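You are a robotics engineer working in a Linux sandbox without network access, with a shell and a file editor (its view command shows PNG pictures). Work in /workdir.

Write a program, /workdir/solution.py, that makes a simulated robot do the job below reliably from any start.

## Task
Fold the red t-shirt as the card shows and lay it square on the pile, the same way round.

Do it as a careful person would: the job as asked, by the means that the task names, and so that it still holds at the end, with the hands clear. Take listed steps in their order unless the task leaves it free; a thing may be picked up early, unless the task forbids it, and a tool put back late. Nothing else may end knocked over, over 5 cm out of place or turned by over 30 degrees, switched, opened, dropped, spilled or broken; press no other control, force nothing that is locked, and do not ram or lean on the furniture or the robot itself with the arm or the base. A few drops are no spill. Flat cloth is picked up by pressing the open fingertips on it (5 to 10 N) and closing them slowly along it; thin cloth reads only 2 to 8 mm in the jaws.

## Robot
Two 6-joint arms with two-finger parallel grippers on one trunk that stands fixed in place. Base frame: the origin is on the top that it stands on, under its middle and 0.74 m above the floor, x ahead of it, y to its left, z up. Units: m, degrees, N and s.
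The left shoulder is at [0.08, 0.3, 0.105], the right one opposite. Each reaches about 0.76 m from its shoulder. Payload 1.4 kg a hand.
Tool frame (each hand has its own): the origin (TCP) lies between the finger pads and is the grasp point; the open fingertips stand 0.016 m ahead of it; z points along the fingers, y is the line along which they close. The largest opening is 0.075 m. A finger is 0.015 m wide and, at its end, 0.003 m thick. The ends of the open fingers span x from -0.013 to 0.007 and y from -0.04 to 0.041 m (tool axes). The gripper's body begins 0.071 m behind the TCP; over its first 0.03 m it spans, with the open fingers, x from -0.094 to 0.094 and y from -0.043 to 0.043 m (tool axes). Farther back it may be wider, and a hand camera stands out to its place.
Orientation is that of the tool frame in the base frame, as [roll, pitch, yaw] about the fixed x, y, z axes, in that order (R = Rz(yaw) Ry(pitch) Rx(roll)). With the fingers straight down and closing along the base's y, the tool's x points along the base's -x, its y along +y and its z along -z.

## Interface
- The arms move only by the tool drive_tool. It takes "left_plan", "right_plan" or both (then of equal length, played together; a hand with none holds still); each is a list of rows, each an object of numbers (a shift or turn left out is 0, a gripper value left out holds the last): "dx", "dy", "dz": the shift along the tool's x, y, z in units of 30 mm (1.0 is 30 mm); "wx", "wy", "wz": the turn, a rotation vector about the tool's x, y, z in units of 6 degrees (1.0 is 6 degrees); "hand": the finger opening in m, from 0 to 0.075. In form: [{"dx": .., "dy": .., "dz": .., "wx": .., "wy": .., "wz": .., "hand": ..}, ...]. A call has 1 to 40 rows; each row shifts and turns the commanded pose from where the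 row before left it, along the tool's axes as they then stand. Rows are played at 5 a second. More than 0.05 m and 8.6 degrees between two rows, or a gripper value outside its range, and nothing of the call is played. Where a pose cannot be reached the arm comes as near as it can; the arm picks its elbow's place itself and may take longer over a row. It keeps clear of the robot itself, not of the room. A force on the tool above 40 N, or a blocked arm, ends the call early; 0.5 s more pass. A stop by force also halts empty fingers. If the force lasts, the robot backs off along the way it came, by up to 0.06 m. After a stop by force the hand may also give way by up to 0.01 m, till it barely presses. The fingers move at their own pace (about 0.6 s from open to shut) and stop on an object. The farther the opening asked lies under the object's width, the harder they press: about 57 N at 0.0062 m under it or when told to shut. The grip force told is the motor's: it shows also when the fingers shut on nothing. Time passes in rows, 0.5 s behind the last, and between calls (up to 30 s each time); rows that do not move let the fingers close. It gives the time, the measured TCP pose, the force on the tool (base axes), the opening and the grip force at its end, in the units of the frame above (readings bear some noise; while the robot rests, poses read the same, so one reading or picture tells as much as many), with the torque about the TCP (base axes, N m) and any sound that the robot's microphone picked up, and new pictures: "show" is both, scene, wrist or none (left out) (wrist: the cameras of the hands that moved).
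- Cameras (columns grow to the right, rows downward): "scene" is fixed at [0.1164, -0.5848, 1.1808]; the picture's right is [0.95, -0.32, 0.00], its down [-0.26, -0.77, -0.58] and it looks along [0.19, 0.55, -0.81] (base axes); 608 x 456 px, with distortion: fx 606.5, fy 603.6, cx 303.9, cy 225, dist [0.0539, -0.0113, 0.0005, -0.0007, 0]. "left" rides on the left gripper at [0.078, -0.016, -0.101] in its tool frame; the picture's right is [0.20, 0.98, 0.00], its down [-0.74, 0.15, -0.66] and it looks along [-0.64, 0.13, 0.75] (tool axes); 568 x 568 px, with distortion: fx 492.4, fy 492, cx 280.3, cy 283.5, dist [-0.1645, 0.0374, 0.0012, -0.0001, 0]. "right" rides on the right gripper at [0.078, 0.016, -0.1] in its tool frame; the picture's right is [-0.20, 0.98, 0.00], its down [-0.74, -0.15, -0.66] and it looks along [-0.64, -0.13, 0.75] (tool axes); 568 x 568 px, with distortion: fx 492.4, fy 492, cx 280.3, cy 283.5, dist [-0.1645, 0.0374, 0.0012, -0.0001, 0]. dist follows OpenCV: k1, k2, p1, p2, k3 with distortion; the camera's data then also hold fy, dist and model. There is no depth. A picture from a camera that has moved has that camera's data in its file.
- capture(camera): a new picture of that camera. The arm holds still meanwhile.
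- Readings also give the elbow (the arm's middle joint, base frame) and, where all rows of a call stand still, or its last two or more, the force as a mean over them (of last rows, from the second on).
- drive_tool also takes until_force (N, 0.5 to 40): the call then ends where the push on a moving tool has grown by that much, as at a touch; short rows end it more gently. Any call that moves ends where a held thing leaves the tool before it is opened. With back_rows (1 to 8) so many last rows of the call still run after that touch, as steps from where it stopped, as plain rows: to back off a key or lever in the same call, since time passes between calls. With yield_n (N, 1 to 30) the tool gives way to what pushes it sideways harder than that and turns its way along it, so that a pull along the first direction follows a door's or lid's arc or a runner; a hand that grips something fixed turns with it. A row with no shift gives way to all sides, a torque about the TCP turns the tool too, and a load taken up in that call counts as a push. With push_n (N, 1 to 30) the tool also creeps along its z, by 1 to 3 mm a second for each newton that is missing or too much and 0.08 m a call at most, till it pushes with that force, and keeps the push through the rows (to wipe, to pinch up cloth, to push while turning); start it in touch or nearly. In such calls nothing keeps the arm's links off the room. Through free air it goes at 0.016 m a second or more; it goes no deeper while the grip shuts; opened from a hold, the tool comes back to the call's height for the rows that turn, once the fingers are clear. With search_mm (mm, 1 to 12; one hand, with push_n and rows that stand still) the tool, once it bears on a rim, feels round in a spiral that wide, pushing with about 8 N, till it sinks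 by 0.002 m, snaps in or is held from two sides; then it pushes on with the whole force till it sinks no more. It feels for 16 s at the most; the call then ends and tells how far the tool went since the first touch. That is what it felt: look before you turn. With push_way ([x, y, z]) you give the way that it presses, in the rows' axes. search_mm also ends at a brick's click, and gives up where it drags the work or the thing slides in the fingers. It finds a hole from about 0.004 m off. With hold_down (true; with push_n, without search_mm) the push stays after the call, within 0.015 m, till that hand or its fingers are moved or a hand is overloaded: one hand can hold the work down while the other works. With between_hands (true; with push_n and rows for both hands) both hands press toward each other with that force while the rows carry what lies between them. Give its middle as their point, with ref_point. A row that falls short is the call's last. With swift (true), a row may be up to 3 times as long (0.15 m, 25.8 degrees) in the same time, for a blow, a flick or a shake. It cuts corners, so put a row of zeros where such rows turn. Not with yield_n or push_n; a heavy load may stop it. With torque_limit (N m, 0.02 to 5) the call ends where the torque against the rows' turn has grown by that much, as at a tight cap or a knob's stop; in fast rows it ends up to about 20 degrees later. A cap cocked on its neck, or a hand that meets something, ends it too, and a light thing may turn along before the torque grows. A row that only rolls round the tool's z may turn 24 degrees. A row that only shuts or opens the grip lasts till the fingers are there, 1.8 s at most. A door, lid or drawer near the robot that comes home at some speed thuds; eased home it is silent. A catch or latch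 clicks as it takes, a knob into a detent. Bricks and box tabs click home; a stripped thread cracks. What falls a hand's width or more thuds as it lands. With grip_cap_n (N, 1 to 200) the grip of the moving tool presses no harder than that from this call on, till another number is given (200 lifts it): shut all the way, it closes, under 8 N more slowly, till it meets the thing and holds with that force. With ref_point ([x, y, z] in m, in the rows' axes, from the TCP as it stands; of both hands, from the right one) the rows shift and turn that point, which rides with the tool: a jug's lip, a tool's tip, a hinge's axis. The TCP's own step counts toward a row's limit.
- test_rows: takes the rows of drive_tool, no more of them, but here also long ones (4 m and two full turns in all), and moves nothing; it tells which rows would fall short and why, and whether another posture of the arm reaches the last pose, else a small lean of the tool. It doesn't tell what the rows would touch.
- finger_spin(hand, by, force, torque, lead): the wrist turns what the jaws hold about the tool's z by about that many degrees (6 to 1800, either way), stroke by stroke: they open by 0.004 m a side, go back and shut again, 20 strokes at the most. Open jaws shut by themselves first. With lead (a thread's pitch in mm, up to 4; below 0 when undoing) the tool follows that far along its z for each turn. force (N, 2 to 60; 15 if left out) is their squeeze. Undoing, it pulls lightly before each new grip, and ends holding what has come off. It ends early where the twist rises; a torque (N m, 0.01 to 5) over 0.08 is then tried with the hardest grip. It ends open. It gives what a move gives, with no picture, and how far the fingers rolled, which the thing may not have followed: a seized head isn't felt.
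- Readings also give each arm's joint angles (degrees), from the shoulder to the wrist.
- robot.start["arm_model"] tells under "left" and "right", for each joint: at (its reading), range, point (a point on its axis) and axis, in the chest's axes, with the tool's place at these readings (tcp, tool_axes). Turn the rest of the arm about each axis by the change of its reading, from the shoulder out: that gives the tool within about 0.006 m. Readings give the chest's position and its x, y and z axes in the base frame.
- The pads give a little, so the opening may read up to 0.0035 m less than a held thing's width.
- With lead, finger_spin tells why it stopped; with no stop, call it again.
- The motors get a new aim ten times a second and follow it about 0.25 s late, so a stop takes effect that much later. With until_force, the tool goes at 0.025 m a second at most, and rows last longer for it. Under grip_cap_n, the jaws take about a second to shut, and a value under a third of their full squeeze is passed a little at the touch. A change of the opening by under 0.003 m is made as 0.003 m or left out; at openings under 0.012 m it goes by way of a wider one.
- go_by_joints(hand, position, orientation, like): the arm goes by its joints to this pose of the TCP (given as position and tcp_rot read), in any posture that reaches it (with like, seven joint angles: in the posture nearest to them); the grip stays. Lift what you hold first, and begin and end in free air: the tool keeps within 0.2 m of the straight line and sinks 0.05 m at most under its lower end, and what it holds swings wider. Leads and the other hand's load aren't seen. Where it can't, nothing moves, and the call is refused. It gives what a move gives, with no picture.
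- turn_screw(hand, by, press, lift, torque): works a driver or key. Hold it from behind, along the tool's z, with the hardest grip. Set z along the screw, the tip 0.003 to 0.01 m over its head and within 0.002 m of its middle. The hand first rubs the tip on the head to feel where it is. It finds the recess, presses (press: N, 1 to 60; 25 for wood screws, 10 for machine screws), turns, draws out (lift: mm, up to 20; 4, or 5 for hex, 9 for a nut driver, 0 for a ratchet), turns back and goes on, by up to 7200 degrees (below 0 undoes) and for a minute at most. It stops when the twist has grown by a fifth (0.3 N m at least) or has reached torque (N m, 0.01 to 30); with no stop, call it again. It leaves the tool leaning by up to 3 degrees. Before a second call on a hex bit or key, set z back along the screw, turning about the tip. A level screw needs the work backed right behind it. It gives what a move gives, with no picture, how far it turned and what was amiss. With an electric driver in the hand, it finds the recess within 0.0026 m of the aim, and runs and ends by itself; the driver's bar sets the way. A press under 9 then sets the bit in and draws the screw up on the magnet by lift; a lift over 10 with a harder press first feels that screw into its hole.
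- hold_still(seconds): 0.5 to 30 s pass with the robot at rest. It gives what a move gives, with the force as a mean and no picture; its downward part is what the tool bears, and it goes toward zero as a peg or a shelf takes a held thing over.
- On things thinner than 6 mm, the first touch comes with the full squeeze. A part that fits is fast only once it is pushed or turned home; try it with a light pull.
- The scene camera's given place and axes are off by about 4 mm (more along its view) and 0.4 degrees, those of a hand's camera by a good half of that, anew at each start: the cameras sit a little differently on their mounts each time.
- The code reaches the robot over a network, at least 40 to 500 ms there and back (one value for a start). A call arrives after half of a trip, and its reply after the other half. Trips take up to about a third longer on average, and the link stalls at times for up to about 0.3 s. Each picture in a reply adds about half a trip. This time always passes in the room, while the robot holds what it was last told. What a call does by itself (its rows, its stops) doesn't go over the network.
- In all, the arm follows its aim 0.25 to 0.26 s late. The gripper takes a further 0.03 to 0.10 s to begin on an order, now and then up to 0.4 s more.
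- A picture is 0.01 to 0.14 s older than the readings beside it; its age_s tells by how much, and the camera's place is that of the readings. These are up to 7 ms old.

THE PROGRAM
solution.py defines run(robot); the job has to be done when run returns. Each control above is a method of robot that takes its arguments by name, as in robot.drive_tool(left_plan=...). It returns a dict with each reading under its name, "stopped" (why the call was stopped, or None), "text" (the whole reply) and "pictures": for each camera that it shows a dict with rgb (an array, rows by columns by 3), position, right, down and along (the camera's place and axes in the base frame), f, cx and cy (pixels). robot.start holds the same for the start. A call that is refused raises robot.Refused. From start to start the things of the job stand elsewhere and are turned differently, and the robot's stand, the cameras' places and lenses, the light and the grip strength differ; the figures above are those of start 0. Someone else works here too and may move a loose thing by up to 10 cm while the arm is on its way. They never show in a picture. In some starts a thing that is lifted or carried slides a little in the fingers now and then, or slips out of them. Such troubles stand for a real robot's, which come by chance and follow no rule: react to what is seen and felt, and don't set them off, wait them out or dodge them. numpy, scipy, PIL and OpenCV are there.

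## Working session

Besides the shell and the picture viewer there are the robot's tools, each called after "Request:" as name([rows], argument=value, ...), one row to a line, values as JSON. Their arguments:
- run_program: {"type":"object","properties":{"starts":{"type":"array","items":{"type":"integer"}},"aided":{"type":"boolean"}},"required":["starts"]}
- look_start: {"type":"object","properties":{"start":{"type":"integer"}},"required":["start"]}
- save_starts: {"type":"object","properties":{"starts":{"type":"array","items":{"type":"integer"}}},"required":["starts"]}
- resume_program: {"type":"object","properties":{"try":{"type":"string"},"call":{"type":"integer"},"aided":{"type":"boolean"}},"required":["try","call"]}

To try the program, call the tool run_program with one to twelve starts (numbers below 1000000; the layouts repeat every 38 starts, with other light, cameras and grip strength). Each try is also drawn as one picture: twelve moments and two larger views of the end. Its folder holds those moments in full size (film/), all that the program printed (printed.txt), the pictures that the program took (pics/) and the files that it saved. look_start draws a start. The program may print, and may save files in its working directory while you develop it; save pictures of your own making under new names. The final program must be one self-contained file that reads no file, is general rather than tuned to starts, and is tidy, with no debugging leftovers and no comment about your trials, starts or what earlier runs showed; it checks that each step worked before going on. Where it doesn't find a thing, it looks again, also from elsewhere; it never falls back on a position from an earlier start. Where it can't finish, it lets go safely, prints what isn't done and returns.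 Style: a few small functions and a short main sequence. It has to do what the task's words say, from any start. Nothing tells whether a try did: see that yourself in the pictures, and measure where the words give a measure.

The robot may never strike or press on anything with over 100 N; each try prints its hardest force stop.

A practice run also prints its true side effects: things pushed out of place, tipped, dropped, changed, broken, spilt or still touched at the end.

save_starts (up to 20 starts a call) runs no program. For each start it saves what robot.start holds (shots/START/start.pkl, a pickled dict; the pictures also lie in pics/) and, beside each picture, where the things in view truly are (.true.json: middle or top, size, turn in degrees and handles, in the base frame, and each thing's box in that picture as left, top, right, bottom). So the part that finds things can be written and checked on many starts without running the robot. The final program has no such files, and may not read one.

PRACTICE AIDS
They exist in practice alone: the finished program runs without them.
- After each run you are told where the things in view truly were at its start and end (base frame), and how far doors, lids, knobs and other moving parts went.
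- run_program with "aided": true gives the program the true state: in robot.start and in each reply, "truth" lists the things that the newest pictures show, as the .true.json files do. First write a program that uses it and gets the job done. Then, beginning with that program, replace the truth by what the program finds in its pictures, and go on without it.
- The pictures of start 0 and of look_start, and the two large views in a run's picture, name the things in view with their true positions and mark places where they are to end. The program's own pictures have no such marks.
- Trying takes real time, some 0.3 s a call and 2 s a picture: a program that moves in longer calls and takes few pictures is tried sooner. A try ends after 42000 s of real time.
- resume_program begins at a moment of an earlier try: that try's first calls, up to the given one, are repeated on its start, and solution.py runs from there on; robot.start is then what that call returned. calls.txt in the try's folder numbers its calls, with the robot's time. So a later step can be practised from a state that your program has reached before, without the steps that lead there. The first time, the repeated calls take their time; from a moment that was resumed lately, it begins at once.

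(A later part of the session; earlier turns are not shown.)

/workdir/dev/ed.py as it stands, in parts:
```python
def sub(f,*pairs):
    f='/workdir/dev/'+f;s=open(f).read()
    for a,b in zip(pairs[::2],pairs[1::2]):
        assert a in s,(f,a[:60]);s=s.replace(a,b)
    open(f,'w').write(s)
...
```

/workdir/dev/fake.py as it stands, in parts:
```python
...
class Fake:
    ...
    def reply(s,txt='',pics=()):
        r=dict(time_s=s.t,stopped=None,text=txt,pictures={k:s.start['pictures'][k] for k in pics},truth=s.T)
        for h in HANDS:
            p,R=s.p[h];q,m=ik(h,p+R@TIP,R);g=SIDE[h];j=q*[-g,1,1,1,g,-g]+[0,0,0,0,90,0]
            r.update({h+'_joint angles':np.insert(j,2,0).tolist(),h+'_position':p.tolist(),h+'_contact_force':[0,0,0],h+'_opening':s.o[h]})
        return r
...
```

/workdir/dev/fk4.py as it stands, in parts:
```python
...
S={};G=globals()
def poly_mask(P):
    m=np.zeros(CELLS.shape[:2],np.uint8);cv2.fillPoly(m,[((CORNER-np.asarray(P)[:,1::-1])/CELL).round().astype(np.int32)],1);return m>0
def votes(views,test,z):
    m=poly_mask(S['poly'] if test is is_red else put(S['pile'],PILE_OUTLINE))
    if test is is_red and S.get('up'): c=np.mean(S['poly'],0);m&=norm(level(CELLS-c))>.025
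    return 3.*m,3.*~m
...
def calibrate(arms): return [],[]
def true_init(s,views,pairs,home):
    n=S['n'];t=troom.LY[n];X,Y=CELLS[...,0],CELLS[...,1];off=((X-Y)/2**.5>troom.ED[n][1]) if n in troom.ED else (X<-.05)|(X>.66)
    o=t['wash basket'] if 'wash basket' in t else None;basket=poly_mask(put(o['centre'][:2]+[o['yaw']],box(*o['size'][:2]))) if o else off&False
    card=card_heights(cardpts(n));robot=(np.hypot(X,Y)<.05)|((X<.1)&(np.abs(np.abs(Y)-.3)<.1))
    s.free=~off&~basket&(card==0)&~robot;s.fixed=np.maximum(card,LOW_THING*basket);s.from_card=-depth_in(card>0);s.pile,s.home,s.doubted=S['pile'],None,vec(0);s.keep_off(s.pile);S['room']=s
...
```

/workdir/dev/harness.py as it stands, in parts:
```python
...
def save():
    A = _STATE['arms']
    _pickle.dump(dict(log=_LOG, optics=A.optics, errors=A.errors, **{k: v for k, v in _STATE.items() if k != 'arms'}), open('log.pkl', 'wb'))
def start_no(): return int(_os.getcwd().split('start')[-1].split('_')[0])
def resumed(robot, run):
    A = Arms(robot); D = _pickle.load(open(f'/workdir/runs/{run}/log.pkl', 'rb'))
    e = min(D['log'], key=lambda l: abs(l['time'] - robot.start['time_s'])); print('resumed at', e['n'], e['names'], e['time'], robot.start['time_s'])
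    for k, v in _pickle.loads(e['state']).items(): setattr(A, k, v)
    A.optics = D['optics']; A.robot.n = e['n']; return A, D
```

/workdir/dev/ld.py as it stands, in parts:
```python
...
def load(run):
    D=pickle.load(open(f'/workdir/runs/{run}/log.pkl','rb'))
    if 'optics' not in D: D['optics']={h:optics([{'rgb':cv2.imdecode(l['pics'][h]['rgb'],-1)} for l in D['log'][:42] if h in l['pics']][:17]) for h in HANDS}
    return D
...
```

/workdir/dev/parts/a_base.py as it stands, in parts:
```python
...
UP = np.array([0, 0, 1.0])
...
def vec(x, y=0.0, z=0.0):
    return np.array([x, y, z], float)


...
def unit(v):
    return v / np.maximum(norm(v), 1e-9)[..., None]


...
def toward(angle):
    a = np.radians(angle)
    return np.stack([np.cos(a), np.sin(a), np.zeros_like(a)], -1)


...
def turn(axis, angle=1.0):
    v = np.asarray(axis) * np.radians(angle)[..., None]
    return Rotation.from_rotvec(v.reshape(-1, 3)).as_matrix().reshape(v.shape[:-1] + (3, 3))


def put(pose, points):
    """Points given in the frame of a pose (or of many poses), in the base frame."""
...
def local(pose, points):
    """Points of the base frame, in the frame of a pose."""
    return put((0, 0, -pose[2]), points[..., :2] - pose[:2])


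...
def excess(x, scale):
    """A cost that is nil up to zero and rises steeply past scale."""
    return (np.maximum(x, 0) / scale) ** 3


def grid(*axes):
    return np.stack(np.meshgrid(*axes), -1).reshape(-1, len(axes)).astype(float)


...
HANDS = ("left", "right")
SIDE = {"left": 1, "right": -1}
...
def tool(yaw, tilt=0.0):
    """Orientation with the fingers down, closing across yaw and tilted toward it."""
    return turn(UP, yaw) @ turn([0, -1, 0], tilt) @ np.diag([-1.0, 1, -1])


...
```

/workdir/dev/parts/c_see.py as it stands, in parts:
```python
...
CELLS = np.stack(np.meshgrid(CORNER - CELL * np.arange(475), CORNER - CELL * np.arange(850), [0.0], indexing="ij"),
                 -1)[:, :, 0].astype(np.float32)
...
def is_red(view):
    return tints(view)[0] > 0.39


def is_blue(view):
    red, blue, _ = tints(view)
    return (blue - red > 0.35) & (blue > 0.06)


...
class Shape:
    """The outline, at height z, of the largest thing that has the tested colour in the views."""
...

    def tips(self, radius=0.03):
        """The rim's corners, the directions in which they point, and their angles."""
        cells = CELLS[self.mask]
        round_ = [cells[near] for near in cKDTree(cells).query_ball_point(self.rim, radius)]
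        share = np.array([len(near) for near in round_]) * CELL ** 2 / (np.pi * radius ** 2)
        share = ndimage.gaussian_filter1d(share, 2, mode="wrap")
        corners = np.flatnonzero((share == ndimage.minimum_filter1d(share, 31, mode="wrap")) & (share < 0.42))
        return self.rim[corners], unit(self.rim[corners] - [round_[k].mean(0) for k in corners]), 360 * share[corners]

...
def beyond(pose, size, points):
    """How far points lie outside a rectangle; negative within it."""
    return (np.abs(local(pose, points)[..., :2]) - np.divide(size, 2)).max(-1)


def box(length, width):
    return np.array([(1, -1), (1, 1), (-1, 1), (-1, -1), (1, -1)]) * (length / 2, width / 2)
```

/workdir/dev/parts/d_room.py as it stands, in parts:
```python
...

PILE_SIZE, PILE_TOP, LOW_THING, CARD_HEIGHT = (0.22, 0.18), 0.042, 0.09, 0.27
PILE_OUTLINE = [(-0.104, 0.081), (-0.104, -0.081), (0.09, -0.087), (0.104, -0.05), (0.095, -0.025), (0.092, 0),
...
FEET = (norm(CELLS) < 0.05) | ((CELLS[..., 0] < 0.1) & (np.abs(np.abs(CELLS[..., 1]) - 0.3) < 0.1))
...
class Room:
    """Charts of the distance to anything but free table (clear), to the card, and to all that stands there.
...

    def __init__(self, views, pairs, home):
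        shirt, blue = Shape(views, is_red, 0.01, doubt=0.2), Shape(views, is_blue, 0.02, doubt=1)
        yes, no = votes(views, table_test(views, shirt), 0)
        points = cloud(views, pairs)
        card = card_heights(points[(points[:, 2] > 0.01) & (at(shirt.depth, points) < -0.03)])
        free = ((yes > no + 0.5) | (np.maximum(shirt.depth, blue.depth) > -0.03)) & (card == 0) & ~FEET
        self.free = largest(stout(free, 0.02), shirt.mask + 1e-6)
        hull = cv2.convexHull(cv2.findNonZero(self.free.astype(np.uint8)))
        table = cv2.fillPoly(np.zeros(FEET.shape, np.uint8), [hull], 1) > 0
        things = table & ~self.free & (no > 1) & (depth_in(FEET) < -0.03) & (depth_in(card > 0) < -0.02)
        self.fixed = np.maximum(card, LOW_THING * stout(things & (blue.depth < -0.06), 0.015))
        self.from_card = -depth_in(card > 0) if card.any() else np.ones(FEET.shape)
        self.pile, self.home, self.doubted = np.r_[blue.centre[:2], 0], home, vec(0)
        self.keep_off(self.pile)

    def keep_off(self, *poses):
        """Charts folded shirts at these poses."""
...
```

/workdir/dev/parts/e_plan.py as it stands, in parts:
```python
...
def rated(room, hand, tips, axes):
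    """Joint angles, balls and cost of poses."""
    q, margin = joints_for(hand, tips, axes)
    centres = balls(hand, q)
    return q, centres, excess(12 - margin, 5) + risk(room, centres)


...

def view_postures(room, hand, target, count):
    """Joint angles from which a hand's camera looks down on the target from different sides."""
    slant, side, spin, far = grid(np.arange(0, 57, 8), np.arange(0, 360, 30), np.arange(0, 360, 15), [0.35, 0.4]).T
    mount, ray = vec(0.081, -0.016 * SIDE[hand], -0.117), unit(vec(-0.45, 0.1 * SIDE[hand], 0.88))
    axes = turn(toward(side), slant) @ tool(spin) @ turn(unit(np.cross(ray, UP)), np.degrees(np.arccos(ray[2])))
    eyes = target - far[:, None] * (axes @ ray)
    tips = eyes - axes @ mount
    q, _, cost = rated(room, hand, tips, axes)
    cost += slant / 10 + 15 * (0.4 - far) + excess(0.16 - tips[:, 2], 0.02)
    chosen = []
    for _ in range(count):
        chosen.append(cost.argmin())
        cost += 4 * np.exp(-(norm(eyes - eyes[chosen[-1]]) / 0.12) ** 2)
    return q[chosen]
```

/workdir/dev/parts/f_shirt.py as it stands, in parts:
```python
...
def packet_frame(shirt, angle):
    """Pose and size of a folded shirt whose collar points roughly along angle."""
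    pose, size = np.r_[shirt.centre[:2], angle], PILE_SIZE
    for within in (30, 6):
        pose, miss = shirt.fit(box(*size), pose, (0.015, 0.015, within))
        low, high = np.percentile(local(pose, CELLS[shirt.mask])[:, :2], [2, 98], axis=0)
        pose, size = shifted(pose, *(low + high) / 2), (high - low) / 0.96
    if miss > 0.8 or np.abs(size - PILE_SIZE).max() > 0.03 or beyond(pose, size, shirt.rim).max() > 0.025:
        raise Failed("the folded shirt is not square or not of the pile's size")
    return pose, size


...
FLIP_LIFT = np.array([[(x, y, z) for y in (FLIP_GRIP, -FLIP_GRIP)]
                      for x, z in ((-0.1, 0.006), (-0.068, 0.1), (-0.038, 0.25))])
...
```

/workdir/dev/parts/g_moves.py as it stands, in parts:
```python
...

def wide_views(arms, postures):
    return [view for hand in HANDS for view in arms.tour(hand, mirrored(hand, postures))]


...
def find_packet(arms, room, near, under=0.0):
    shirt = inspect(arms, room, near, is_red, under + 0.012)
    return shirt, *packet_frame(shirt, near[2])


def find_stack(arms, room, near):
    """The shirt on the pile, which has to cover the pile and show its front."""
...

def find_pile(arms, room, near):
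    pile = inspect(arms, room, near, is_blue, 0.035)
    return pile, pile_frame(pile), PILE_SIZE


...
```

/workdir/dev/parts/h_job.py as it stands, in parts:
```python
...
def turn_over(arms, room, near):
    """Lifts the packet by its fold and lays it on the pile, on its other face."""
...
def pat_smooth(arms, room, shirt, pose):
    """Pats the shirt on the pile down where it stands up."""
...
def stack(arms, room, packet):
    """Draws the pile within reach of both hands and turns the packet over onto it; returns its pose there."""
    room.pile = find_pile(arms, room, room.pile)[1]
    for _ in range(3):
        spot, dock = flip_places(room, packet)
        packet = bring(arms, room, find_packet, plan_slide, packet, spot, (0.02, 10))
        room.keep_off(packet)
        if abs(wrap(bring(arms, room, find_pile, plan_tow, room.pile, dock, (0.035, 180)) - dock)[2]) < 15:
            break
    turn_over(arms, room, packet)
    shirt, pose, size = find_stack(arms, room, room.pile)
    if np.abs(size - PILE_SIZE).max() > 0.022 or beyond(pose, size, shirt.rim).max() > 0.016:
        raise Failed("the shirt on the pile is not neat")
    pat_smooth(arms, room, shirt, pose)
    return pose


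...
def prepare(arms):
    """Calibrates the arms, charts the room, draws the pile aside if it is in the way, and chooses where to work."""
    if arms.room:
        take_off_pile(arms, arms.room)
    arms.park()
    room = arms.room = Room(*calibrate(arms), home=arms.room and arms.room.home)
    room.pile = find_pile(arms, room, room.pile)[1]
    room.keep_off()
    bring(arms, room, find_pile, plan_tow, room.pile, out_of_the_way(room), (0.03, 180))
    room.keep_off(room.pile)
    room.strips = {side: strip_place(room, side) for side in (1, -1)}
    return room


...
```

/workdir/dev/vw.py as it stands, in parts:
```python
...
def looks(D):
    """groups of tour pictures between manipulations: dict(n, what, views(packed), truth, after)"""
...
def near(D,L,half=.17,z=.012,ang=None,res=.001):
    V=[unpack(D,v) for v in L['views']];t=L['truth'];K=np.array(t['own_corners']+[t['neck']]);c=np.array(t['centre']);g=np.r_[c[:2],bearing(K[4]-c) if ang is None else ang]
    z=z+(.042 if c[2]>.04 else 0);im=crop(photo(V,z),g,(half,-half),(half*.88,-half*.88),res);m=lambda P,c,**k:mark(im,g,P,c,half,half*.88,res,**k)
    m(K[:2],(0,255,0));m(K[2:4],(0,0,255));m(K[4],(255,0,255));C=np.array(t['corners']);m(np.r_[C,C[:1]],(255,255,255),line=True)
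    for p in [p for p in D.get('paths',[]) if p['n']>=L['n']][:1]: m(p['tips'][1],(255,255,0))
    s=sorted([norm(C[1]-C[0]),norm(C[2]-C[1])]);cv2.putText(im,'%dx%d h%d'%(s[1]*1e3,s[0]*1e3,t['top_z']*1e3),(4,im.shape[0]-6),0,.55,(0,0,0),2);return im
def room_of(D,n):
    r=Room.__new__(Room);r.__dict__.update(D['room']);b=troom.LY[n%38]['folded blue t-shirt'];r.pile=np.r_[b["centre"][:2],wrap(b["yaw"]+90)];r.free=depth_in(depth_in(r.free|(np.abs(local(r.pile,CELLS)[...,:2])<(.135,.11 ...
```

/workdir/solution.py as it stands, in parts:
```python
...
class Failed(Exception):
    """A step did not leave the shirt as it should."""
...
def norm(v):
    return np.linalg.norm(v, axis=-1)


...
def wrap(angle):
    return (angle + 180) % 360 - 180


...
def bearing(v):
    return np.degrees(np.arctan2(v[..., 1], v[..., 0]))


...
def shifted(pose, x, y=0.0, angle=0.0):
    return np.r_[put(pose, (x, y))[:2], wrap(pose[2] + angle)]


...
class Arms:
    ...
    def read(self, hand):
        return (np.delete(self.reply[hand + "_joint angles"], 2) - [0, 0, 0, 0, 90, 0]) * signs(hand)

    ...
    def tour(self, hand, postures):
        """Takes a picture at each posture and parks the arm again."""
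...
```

View /workdir/tmp/t.png

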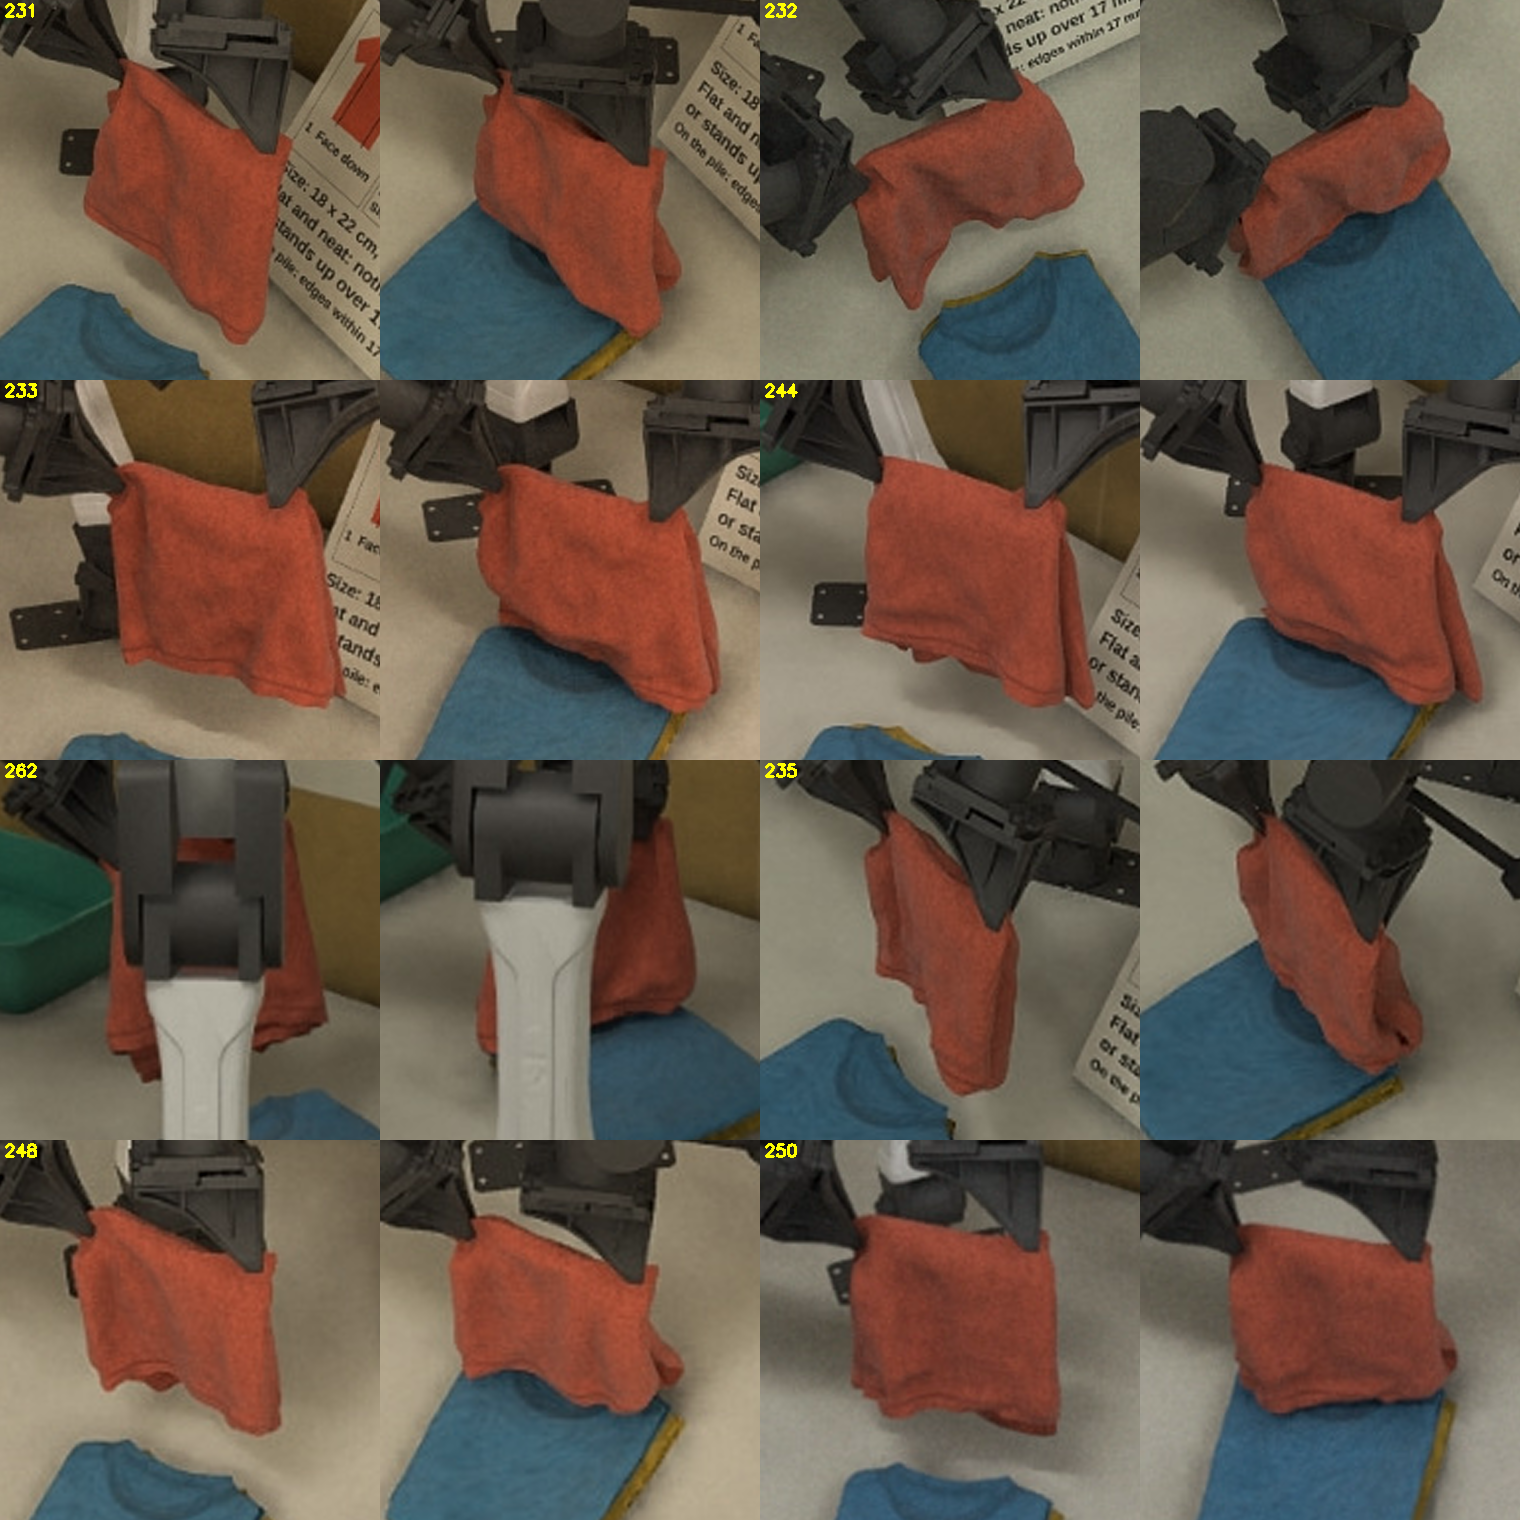

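```bash
cd /workdir/runs; for s in 231 232 233 244 262 235 248 250 240 254 259 239; do echo $s $(grep "press_on<pinch<turn_over.*rows=5 " 040_start$s/notes.txt | head -1 | sed 's/.*rows=5 //; s/o0.0[0-9]*//g' | tr -d ',') $(grep " pinch<turn_over\| carry<turn_over" 040_start$s/notes.txt | head -2 | grep -o "o0.00[0-9]*" | sed 's/o0.00//' | tr '\n' ' ') $(grep -B1 "press_on<pinch<turn_over" 040_start$s/notes.txt | grep -o "spins.*]" | head -1) $(grep half_frame 040_start$s/notes.txt | grep -o "side -\?1" | tail -1); done; cat ../dev/x_end.py ../dev/x_res.py
```

```text
231 l[221 96 6] e[2 -3 0] F[-1 1 14] r[179 -28 8] e[2 2 2] F[-2 -2 16] 48 48 48 46 spins [195, 0] side 1
232 l[260 125 9] e[0 1 3] F[-2 1 14] r[176 24 7] e[3 4 1] F[-2 0 17] 67 64 64 61 spins [180, 15] side 1
233 l[231 138 8] e[1 2 2] F[-1 2 13] r[170 19 9] e[6 1 3] F[-4 -1 16] 50 54 50 50 spins [0, 15] side 1
244 l[248 146 7] e[0 0 1] F[0 2 17] r[203 25 11] e[4 6 5] F[-1 -1 16] 58 46 54 45 spins [0, 0] side 1
262 78 75 75 69 spins [195, 0] side 1
235 l[153 16 8] e[2 -2 2] F[-1 3 15] r[204 -109 8] e[0 -1 2] F[0 -1 14] 79 82 79 74 spins [180, 0] side 1
248 l[231 140 6] e[-2 1 0] F[-1 2 14] r[170 19 7] e[0 1 1] F[-1 -1 15] 55 77 55 75 spins [195, 15] side 1
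250 l[152 19 7] e[2 -2 1] F[-1 2 17] r[204 -105 7] e[3 0 1] F[-1 -2 18] 56 59 54 59 spins [180, 0] side 1
240 l[154 35 9] e[8 -9 3] F[-2 2 15] r[176 -87 10] e[5 3 4] F[-1 -2 19] 60 77 60 77 spins [180, 0] side 1
254 l[325 191 9] e[0 0 3] F[0 4 18] r[341 53 3] e[-2 -3 -3] F[1 2 11] 65 65 61 61 spins [180, 15] side -1
259 l[224 52 5] e[3 1 -1] F[0 2 14] r[145 -58 11] e[4 3 5] F[-4 -2 23] 59 67 59 67 spins [0, 0] side 1
239 l[334 174 9] e[1 2 3] F[2 1 18] r[299 41 6] e[1 0 0] F[2 0 14] 53 62 50 59 spins [180, 15] side 1
def _tr(arms,t=''):
    T={x['name'].split()[-2]:x for x in arms.reply.get('truth') or []};o=[t]
    if 'blue' in T: b=T['blue'];g=_STATE['b']=np.r_[b['centre'][:2],wrap(b['yaw']+90)];o+=['pile',np.round(g*[1e3,1e3,1]).astype(int).tolist()]
    if 'red' in T:
        r=T['red'];g=_STATE['b'];o+=['red',np.round(local(g,np.array(r['corners']))[:,:2]*1e3).astype(int).tolist(),'top',r['top_z'],'z',r['centre'][2],'own',np.round(np.c_[local(g,np.array(r['own_corners']+[r['neck']]))[:,:2],np.array(r['own_corners']+[r['neck']])[:,2]]*1e3).astype(int).tolist()]
    print(*o)
def _peek(arms,t):
    arms.reply={**arms.reply,'truth':arms.robot.r.capture(camera='scene').get('truth')};arms.robot.n+=1;_tr(arms,t)
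def _setup(robot,run_):
    arms,D=resumed(robot,run_);room=arms.room=Room.__new__(Room);room.__dict__.update(D['room']);_STATE['room']=D['room'];_STATE['scene']=('carry','pinch','park','slide','let_go')
    return arms,room
def run(robot):
    try:
        arms,room=_setup(robot,'023_start96')
        home=np.array([.558,.541,162.]);_STATE['b']=home
        room.free=depth_in(depth_in(room.free|(np.abs(local(home,CELLS)[...,:2])<(.135,.115)).all(-1))>-.02)>.02;_STATE['room']=dict(_STATE['room'],free=room.free)
        room.pile=home;room.keep_off(home)
        shirt,packet,size=find_packet(arms,room,np.array([.34,.28,60.]))
        spot,dock=np.array([.25,0,-15.]),np.array([.38,.2,162.])
        spot=bring(arms,room,SLIDE_PACKET,packet,spot,(.02,10))[1];_peek(arms,'packet moved')
        room.keep_off(spot);pile=bring(arms,room,TOW_PILE,home,dock,(.035,180))[1];_peek(arms,'docked %s'%pile.round(3))
        room.keep_off(pile);turn_over(arms,room,*find_packet(arms,room,spot),put(pile,FLIP_LAY));_peek(arms,'flipped')
        for _ in range(2):
            shirt,pose,size=find_stack(arms,room,pile)
            cells=put(pose,np.stack(np.meshgrid(np.arange(-.12,.12,.001),np.arange(-.1,.1,.001)),-1));H,Q=relief(shirt.views,cells,PILE_TOP+np.arange(0,.06,.002))
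            H=np.where((Q>.2)&(shirt.inside(cells)>.012),H-PILE_TOP,0);print('relief',np.percentile(H[H>0],[10,50,90,99]).round(3));H=cv2.GaussianBlur(H,(0,0),3)
            for k in range(4):
                i=np.unravel_index(H.argmax(),H.shape)
                if H[i]<.03: break
                p=cells[i];print('pat',local(pose,p).round(3),H[i].round(3));H[norm(cells-p)<.04]=0
                path=plan_either(room,np.array([p+(PILE_TOP+.012)*UP,p+(PILE_TOP+.0125)*UP]),np.array([pose[2]+90]*2),0,0)
                press_on(arms,shirt,path,.03,0);arms.go(path.step(0,speed=.15));arms.park()
            _peek(arms,'patted')
        room.keep_off();bring(arms,room,PUSH_PILE,pile,home,(.025,20));_peek(arms,'home')
    except Exception: _tb.print_exc(limit=-3, file=_sys.stdout)
    finally: save()
def _setup(robot,run_):
    arms,D=resumed(robot,run_);room=arms.room=Room.__new__(Room);room.__dict__.update(D['room']);_STATE['scene']=('carry','pinch','park','slide')
    b=[t for l in D['log'] for t in l['truth'] or [] if t['name'].startswith('folded blue')][-1];home=np.r_[b['centre'][:2],wrap(b['yaw']+90)]
    room.free=depth_in(depth_in(room.free|(np.abs(local(home,CELLS)[...,:2])<(.135,.115)).all(-1))>-.02)>.02;_STATE['room']=dict(D['room'],free=room.free)
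    room.pile=home;room.keep_off(home);return arms,room
```

```bash
cd /workdir/dev; cat ld.py; cat > t69.py <<'E'
from vw import *
def vp(room,hand,target,out):
    slant, side, spin, far = grid(np.arange(0, 57, 8), np.arange(0, 360, 30), np.arange(0, 360, 15), [.25,.3,0.35, 0.4]).T
    mount, ray = vec(0.081, -0.016 * SIDE[hand], -0.117), unit(vec(-0.45, 0.1 * SIDE[hand], 0.88))
    axes = turn(toward(side), slant) @ tool(spin) @ turn(unit(np.cross(ray, UP)), np.degrees(np.arccos(ray[2])))
    eyes = target - far[:, None] * (axes @ ray);tips = eyes - axes @ mount
    q, _, cost = rated(room, hand, tips, axes);c0=cost.copy()
    cost += slant / 3 + 5 * (0.4 - far) + excess(0.16 - tips[:, 2], 0.02);k=cost.argmin()
    return cost[k],'%s sl%d far%.2f ac%d c%.1f'%(hand[0],slant[k],far[k],np.degrees(np.arcsin((eyes[k]-target)@out/far[k])),c0[k])
for s,g in {231:(.39,.244,142),250:(.457,.197,153),248:(.409,.227,148),254:(.323,-.152,-10),259:(.371,.133,147)}.items():
    D=load('040_start%d'%s);room=room_of(D,s);g=np.array(g);room.keep_off(g)
    print(s,*[min(vp(room,h,put(g,(x*.11,y*.09,.05)),put((0,0,g[2]),(x,y))) for h in HANDS)[1] for x,y in((1,0),(-1,0),(0,1),(0,-1))],sep=' | ')
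    L=[L for L in looks(D) if L['truth'] and L['truth']['centre'][2]>.04][0];print('   eyes',[np.round(np.r_[local(g,v['eye'])[:2],v['eye'][2]],2).tolist() for v in L['views']])
E
python t69.py
```

```text
import sys,pickle,time,glob; sys.path.insert(0,'/workdir/dev')
exec(''.join(open(f).read() for f in sorted(glob.glob('/workdir/dev/parts/*.py'))))
from util import mont
import troom
def load(run):
    D=pickle.load(open(f'/workdir/runs/{run}/log.pkl','rb'))
    if 'optics' not in D: D['optics']={h:optics([{'rgb':cv2.imdecode(l['pics'][h]['rgb'],-1)} for l in D['log'][:42] if h in l['pics']][:17]) for h in HANDS}
    return D
def unpack(D,v):
    v={**v,'rgb':cv2.imdecode(v['rgb'],-1)}
    if 'hand' in v: v['eye'],v['axes']=camera_pose(v,D['errors'][v['hand']]);v.update(D['optics'][v['hand']])
    return v
def tours(D,name,k=1): return [unpack(D,v) for l in D['log'] if l['names'][0]=='tour' and name in l['names'][k:] for c,v in l['pics'].items() if c in HANDS]
def oldview(v): return {**v,'eye':np.array(v['position']),'axes':np.array([v['right'],v['down'],v['along']]).T,'unhidden':v['free']}
def photo(views,z=0.004,power=4):
    t=w=0
    for v in views:
        d=np.minimum(cv2.distanceTransform(np.pad(v['unhidden'].astype(np.uint8),1),cv2.DIST_L2,3)[1:-1,1:-1],150)/150
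        k=from_above(v,d,z)[...,None]**power;t=t+from_above(v,v['rgb'],z)*k;w=w+k
    return (t/(w+1e-9)).astype(np.uint8)
def paint(im,polys=(),dots=(),crop=(0.66,0.02,0.5,-0.34),scale=1.25,masks=()):
    im=cv2.resize(im,None,fx=scale,fy=scale,interpolation=cv2.INTER_AREA if scale<1 else cv2.INTER_LINEAR);f=lambda P:((CORNER-np.asarray(P)[...,1::-1])/CELL*scale+(scale-1)/2).round().astype(np.int32)
    cols=[(255,255,0),(0,255,255),(0,255,0),(255,0,255),(255,255,255)]
    for m,c in zip(masks,cols[::-1]): cv2.polylines(im,cv2.findContours(cv2.resize(m.astype(np.uint8),im.shape[1::-1],interpolation=0),cv2.RETR_LIST,cv2.CHAIN_APPROX_NONE)[0],True,c)
    for k,P in enumerate(polys): cv2.polylines(im,[np.ascontiguousarray(f(P))],False,cols[k%5])
    for p in dots: cv2.circle(im,tuple(map(int,f(p))),2,(0,0,255),-1)
    (c0,r0),(c1,r1)=f(np.array([[crop[0],crop[2]],[crop[1],crop[3]]]));return im[max(r0,0):r1,max(c0,0):c1]
231 | l sl0 far0.25 ac0 c0.0 | l sl0 far0.30 ac0 c0.1 | l sl0 far0.30 ac0 c0.0 | l sl0 far0.25 ac0 c0.0
   eyes [[0.03, 0.03, 0.4], [0.06, 0.15, 0.42], [0.17, -0.07, 0.35]]
250 | l sl0 far0.30 ac0 c0.1 | l sl0 far0.25 ac0 c1.3 | l sl0 far0.25 ac0 c0.0 | l sl0 far0.30 ac0 c0.3
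   eyes [[0.1, 0.05, 0.43], [0.18, -0.11, 0.39], [0.12, 0.18, 0.39], [0.05, 0.02, 0.39], [0.18, -0.11, 0.39], [0.13, 0.17, 0.38]]
248 | l sl0 far0.25 ac0 c0.0 | l sl0 far0.25 ac0 c0.1 | l sl0 far0.25 ac0 c0.0 | l sl0 far0.30 ac0 c0.1
   eyes [[0.05, -0.01, 0.39], [0.1, 0.18, 0.39], [0.16, -0.09, 0.34]]
254 | r sl0 far0.30 ac0 c0.1 | l sl0 far0.25 ac0 c0.0 | l sl0 far0.25 ac0 c0.0 | r sl0 far0.25 ac0 c0.0
   eyes [[-0.04, -0.03, 0.4], [-0.09, 0.03, 0.39], [-0.22, -0.04, 0.32]]
259 | l sl0 far0.25 ac0 c0.0 | l sl0 far0.25 ac0 c0.0 | l sl0 far0.25 ac0 c0.0 | l sl0 far0.30 ac0 c0.1
   eyes [[0.03, -0.03, 0.4], [0.06, 0.13, 0.37], [0.17, -0.09, 0.34], [0.1, 0.07, 0.34]]
```

```bash
cd /workdir/dev; cat > /tmp/e.py <<'E'
from ed import *
s=open('parts/e_plan.py').read();i=s.index('def view_postures')
open('parts/e_plan.py','w').write(s[:i]+'''def sights(room, hand, target, distances):
    """Joint angles, camera place, slant and cost of each way in which a hand's camera can look at the target."""
    slant, side, spin, far = grid(np.arange(0, 57, 8), np.arange(0, 360, 30), np.arange(0, 360, 15), distances).T
    mount, ray = vec(0.081, -0.016 * SIDE[hand], -0.117), unit(vec(-0.45, 0.1 * SIDE[hand], 0.88))
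    axes = turn(toward(side), slant) @ tool(spin) @ turn(unit(np.cross(ray, UP)), np.degrees(np.arccos(ray[2])))
    eyes = target - far[:, None] * (axes @ ray)
    tips = eyes - axes @ mount
    q, _, cost = rated(room, hand, tips, axes)
    return q, eyes, slant, cost + 15 * (0.4 - far) + excess(0.16 - tips[:, 2], 0.02)


def view_postures(room, hand, target, count):
    """Joint angles from which a hand's camera looks down on the target from different sides."""
    q, eyes, slant, cost = sights(room, hand, target, [0.35, 0.4])
    chosen = []
    for _ in range(count):
        chosen.append((cost + slant / 10).argmin())
        cost += 4 * np.exp(-(norm(eyes - eyes[chosen[-1]]) / 0.12) ** 2)
    return q[chosen]


def overhead_posture(room, target):
    """The hand and the joint angles with which a camera best looks straight down on the target."""
    options = []
    for hand in HANDS:
        q, _, slant, cost = sights(room, hand, target, [0.25, 0.3])
        options.append(((cost + slant).min(), hand, q[(cost + slant).argmin()]))
    return min(options)[1:]


''')
sub('parts/g_moves.py','''def wide_views(''','''def overhead_views(arms, room, targets):
    postures = [overhead_posture(room, target) for target in targets]
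    return [view for hand in HANDS for view in arms.tour(hand, [q for owner, q in postures if owner == hand])]


def wide_views(''','''def find_pile(''','''def check_edges(arms, room, near):
    """Measures the shirt on the pile, and what shows of the pile, from straight above their edges."""
    marks = np.linspace(box(*PILE_SIZE)[:-1], box(*PILE_SIZE)[1:], 2, endpoint=False, axis=1).reshape(-1, 2)
    views = overhead_views(arms, room, put(near, marks) + STACK_TOP * UP)
    shirt = Shape(views, is_red, STACK_TOP, doubt=9)
    both = Shape(views, lambda view: is_red(view) | is_blue(view), STACK_TOP, doubt=9)
    pose, size = packet_frame(shirt, near[2])
    low, high = both.extent(pose)
    if np.abs(size - PILE_SIZE).max() > 0.021 or beyond(pose, size, shirt.rim).max() > 0.015:
        raise Failed("the shirt on the pile is not neat")
    if np.max([high - size / 2, -low - size / 2, high - low - PILE_SIZE]) > 0.021:
        raise Failed("the shirt does not lie square on the pile")


def find_pile(''')
sub('parts/d_room.py','PILE_SIZE, PILE_TOP, LOW_THING, CARD_HEIGHT = (0.22, 0.18), 0.042, 0.09, 0.27','PILE_SIZE, PILE_TOP, STACK_TOP, LOW_THING, CARD_HEIGHT = (0.22, 0.18), 0.042, 0.064, 0.09, 0.27',
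'def __init__(self, views, pairs, home):','def __init__(self, views, pairs, earlier):',
'''        free = ((yes > no + 0.5) | (np.maximum(shirt.depth, blue.depth) > -0.03)) & (card == 0) & ~FEET
''','''        covered = (np.maximum(shirt.depth, blue.depth) > -0.03) & (earlier is None or earlier.free)
        free = ((yes > no + 0.5) | covered) & (card == 0) & ~FEET
''','np.r_[blue.centre[:2], 0], home, vec(0)','np.r_[blue.centre[:2], 0], earlier and earlier.home, vec(0)')
sub('parts/h_job.py','Room(*calibrate(arms), home=arms.room and arms.room.home)','Room(*calibrate(arms), earlier=arms.room)',
'''    shirt, pose, size = find_stack(arms, room, room.pile)
    if np.abs(size - PILE_SIZE).max() > 0.022 or beyond(pose, size, shirt.rim).max() > 0.016:
        raise Failed("the shirt on the pile is not neat")
    pat_smooth(arms, room, shirt, pose)
''','''    shirt, pose, _ = find_stack(arms, room, room.pile)
    pat_smooth(arms, room, shirt, pose)
    check_edges(arms, room, pose)
''')
sub('parts/c_see.py','''    def tips(self''','''    def extent(self, pose):
        """The corners of the rectangle that the shape fills, in the frame of a pose; small tips don't count."""
        low, high = np.percentile(local(pose, CELLS[self.mask])[:, :2], [2, 98], axis=0)
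        return low - (high - low) / 48, high + (high - low) / 48

    def tips(self''')
sub('parts/f_shirt.py','''        low, high = np.percentile(local(pose, CELLS[shirt.mask])[:, :2], [2, 98], axis=0)
        pose, size = shifted(pose, *(low + high) / 2), (high - low) / 0.96
''','''        low, high = shirt.extent(pose)
        pose, size = shifted(pose, *(low + high) / 2), high - low
''')
sub('fk4.py','def true_init(s,views,pairs,home):','def true_init(s,views,pairs,earlier):',"m=poly_mask(S['poly'] if test is is_red else","m=poly_mask(S['poly'] if test is not is_blue else")
E
PYTHONPATH=. python /tmp/e.py; cat > x_flip.py <<'E'
def _setup(robot,run_):
    arms,D=resumed(robot,run_);room=arms.room=Room.__new__(Room);room.__dict__.update(D['room']);_STATE['room']=D['room'];_STATE['scene']=('carry','pinch','park','slide');room.doubted=vec(0)
    T=[t for l in D['log'] if l['n']<=arms.robot.n for t in l['truth'] or []];b=[t for t in T if 'blue' in t['name']][-1];r=[t for t in T if 'red' in t['name']][-1]
    room.pile=np.r_[b['centre'][:2],wrap(b['yaw']+90)];room.keep_off(room.pile);return arms,room,np.r_[r['centre'][:2],bearing(np.array(r['neck'])-r['centre'])]
def _hang(arms):
    t=[t for t in arms.reply['truth'] if 'red' in t['name']][0];a,b=arms.pose('left')[0],arms.pose('right')[0];g=np.r_[((a+b)/2)[:2],bearing(a-b)-90];K=np.array(t['own_corners']+[t['neck']]);P=local(g,K);P[:,2]=K[:,2]-a[2]
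    print([round(arms.reply[h+'_opening']*1e4) for h in HANDS],str(np.round(P*1e3).astype(int).tolist()).replace(',',''))
_carry=carry;_pinch=pinch
def carry(arms,*a):
    _carry(arms,*a);_hang(arms)
    if _V[3]: raise SystemError
def pinch(arms,shirt,path,*a): _pinch(arms,shirt,path,*_V[1:3])
def run(robot):
    try:
        FLIP_LIFT[...,0]+=_V[0]
        arms,room,packet=_setup(robot,'040_start%d'%start_no());turn_over(arms,room,packet)
        shirt,pose,size=find_packet(arms,room,room.pile,PILE_TOP);print(size.round(3),[t['top_z'] for t in arms.reply['truth'] if 'red' in t['name']])
        check_edges(arms,room,pose)
    except SystemError: pass
    except Exception: _tb.print_exc(limit=-2, file=_sys.stdout)
    finally: save()
E
cat > mkflip.sh <<'E'
cd /workdir/dev; (cat parts/*.py harness.py x_log.py x_flip.py; echo "_V=($1)") > ../solution.py
E
bash mkflip.sh ".01,.062,8,0"; for s in 232 233 244 231; do grep -B1 -m1 "press_on<pinch<turn_over" ../runs/040_start$s/notes.txt | tail -1 | cut -c1-40; done; sed -n 232,235p ../runs/040_start244/calls.txt | cut -c1-100
```

```text
#238 press_on<pinch<turn_over t=506 real
#442 press_on<pinch<turn_over t=912 real
#235 press_on<pinch<turn_over t=508 real
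#229 press_on<pinch<turn_over t=577 real
232 500.4 s drive_tool
233 502.1 s drive_tool
234 504.8 s drive_tool
235 507.7 s drive_tool
```

Request:
resume_program(try="040_start232", call=237, aided=true)

```text
start 232: the program ran to its end; ended at 503 s after 1 calls; force stops 0; side effects: none; picture: runs/041_start232/film.png
truly, at the start (base frame, m): red t-shirt middle [0.333, 0.266, 0.028], its own corners (two of the hem, then the upper outer ends) [[0.343, 0.202, 0.002], [0.41, 0.264, 0.002], [0.422, 0.304, 0.001], [0.277, 0.192, 0.001]], the middle of its top edge [0.309, 0.366, 0.002], 20% lying open; folded blue t-shirt middle [0.547, 0.376, 0.031], turned 79.0 degrees; folded yellow t-shirt middle [0.542, 0.387, 0.01], turned 76.0 degrees; folding card middle [0.296, 0.616, 0.133], turned 51.0 degrees
truly, at the end (base frame, m): red t-shirt middle [0.28, 0.016, 0.012], its own corners (two of the hem, then the upper outer ends) [[0.347, -0.068, 0.007], [0.394, -0.008, 0.039], [0.25, -0.056, 0.005], [0.317, 0.027, 0.015]], the middle of its top edge [0.369, -0.054, 0.003], 26% lying open; folded blue t-shirt middle [0.44, 0.178, 0.031], turned 53.0 degrees; folded yellow t-shirt middle [0.425, 0.191, 0.01], turned 51.0 degrees; folding card middle [0.296, 0.616, 0.133], turned 51.0 degrees
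resumed at 237 ['park', 'tour', 'close_views', 'inspect'] 502.8 502.8
Traceback (most recent call last):
Refused: row 1 steps farther than a row can; nothing moved

During handling of the above exception, another exception occurred:

Traceback (most recent call last):
  File "solution.py", line 310, in play
    self.give_up(str(refusal))
    ~~~~~~~~~~~~^^^^^^^^^^^^^^
  File "solution.py", line 301, in give_up
    raise Failed(trouble)
<run_path>.Failed: row 1 steps farther than a row can; nothing moved
```

Request:
resume_program(try="040_start244", call=234, aided=true)

```text
start 244: the program ran to its end; ended at 505 s after 1 calls; force stops 0; side effects: none; picture: runs/042_start244/film.png
truly, at the start (base frame, m): red t-shirt middle [0.309, 0.195, 0.028], its own corners (two of the hem, then the upper outer ends) [[0.361, 0.155, 0.002], [0.366, 0.247, 0.002], [0.347, 0.284, 0.001], [0.321, 0.102, 0.001]], the middle of its top edge [0.223, 0.25, 0.002], 21% lying open; folded blue t-shirt middle [0.448, 0.417, 0.031], turned 45.0 degrees; folded yellow t-shirt middle [0.446, 0.431, 0.01], turned 42.0 degrees; folding card middle [0.297, 0.652, 0.133], turned 40.0 degrees
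truly, at the end (base frame, m): red t-shirt middle [0.313, 0.049, 0.013], its own corners (two of the hem, then the upper outer ends) [[0.384, -0.018, 0.015], [0.41, 0.043, 0.027], [0.322, -0.027, 0.005], [0.347, 0.073, 0.023]], the middle of its top edge [0.424, 0.01, 0.002], 26% lying open; folded blue t-shirt middle [0.369, 0.283, 0.031], turned 64.0 degrees; folded yellow t-shirt middle [0.361, 0.293, 0.01], turned 61.0 degrees; folding card middle [0.297, 0.652, 0.133], turned 40.0 degrees
resumed at 234 ['park', 'tour', 'close_views', 'inspect'] 504.8 504.8
Traceback (most recent call last):
Refused: row 1 steps farther than a row can; nothing moved

During handling of the above exception, another exception occurred:

Traceback (most recent call last):
  File "solution.py", line 310, in play
    self.give_up(str(refusal))
    ~~~~~~~~~~~~^^^^^^^^^^^^^^
  File "solution.py", line 301, in give_up
    raise Failed(trouble)
<run_path>.Failed: row 1 steps farther than a row can; nothing moved
```

```bash
ls -d /workdir/runs/04[1-9]*
```

```text
/workdir/runs/041_start232
/workdir/runs/042_start244
```

```bash
cd /workdir/dev; sed -i "s/    A.optics = D\['optics'\]; A.robot.n/    A.sent = {h: A.command(h, A.q[h]) for h in HANDS}; A.optics = D['optics']; A.robot.n/" harness.py; bash mkflip.sh ".01,.062,8,0"
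```

```text
(no output)
```

Request:
resume_program(try="040_start232", call=237, aided=true)

```text
start 232: the program ran to its end; ended at 568 s after 30 calls; force stops 0; side effects: none; picture: runs/043_start232/film.png
truly, at the start (base frame, m): red t-shirt middle [0.333, 0.266, 0.028], its own corners (two of the hem, then the upper outer ends) [[0.343, 0.202, 0.002], [0.41, 0.264, 0.002], [0.422, 0.304, 0.001], [0.277, 0.192, 0.001]], the middle of its top edge [0.309, 0.366, 0.002], 20% lying open; folded blue t-shirt middle [0.547, 0.376, 0.031], turned 79.0 degrees; folded yellow t-shirt middle [0.542, 0.387, 0.01], turned 76.0 degrees; folding card middle [0.296, 0.616, 0.133], turned 51.0 degrees
truly, at the end (base frame, m): red t-shirt middle [0.474, 0.147, 0.057], its own corners (two of the hem, then the upper outer ends) [[0.39, 0.161, 0.053], [0.463, 0.271, 0.047], [0.393, 0.137, 0.062], [0.468, 0.178, 0.053]], the middle of its top edge [0.375, 0.216, 0.043], 28% lying open; folded blue t-shirt middle [0.443, 0.175, 0.031], turned 53.0 degrees; folded yellow t-shirt middle [0.428, 0.188, 0.01], turned 52.0 degrees; folding card middle [0.296, 0.616, 0.133], turned 51.0 degrees
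resumed at 237 ['park', 'tour', 'close_views', 'inspect'] 502.8 502.8
[80, 83] [[13 -28 -148] [28 95 -164] [-7 -64 -96] [34 17 -84] [-21 7 -182]]
[80, 83] [[6 -35 -151] [15 98 -152] [-17 -53 -110] [34 19 -86] [-45 11 -171]]
[80, 83] [[-123 -35 -5] [-119 96 -13] [-109 -53 2] [-68 20 -7] [-167 5 -16]]
[0.21  0.185] [0.078]
```

Request:
resume_program(try="040_start244", call=234, aided=true)

```text
start 244: the program ran to its end; ended at 567 s after 30 calls; force stops 0; side effects: none; picture: runs/044_start244/film.png
truly, at the start (base frame, m): red t-shirt middle [0.309, 0.195, 0.028], its own corners (two of the hem, then the upper outer ends) [[0.361, 0.155, 0.002], [0.366, 0.247, 0.002], [0.347, 0.284, 0.001], [0.321, 0.102, 0.001]], the middle of its top edge [0.223, 0.25, 0.002], 21% lying open; folded blue t-shirt middle [0.448, 0.417, 0.031], turned 45.0 degrees; folded yellow t-shirt middle [0.446, 0.431, 0.01], turned 42.0 degrees; folding card middle [0.297, 0.652, 0.133], turned 40.0 degrees
truly, at the end (base frame, m): red t-shirt middle [0.394, 0.273, 0.058], its own corners (two of the hem, then the upper outer ends) [[0.321, 0.258, 0.047], [0.362, 0.365, 0.043], [0.308, 0.262, 0.061], [0.384, 0.302, 0.051]], the middle of its top edge [0.292, 0.333, 0.024], 26% lying open; folded blue t-shirt middle [0.407, 0.275, 0.031], turned 70.0 degrees; folded yellow t-shirt middle [0.402, 0.288, 0.01], turned 68.0 degrees; folding card middle [0.297, 0.652, 0.133], turned 40.0 degrees
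resumed at 234 ['park', 'tour', 'close_views', 'inspect'] 504.8 504.8
[72, 67] [[43 -31 -151] [28 67 -154] [-4 -41 -113] [26 37 -89] [-10 32 -195]]
[72, 67] [[21 -30 -144] [15 84 -142] [-14 -36 -124] [25 28 -95] [-33 34 -185]]
[67, 67] [[-105 -38 -10] [-111 76 -15] [-117 -39 3] [-65 28 -8] [-162 18 -32]]
[0.211 0.193] [0.085]
Traceback (most recent call last):
  File "solution.py", line 1968, in run
    check_edges(arms,room,pose)
    ~~~~~~~~~~~^^^^^^^^^^^^^^^^
  File "solution.py", line 1474, in check_edges
    raise Failed("the shirt does not lie square on the pile")
<run_path>.Failed: the shirt does not lie square on the pile
```

```bash
cd /workdir/runs; grep -h "packet_frame<" 04[34]*/notes.txt
```

```text
    packet_frame<find_packet [0.281, 0.014, -42.066] [0.206, 0.177] out 0.01
    packet_frame<find_packet [0.462, 0.16, 144.613] [0.21, 0.185] out 0.01
    packet_frame<check_edges [0.466, 0.16, 146.093] [0.219, 0.191] out 0.007
    packet_frame<find_packet [0.309, 0.05, -20.839] [0.209, 0.168] out 0.007
    packet_frame<find_packet [0.382, 0.282, 162.959] [0.211, 0.193] out 0.009
    packet_frame<check_edges [0.375, 0.281, 156.359] [0.215, 0.188] out 0.006
```

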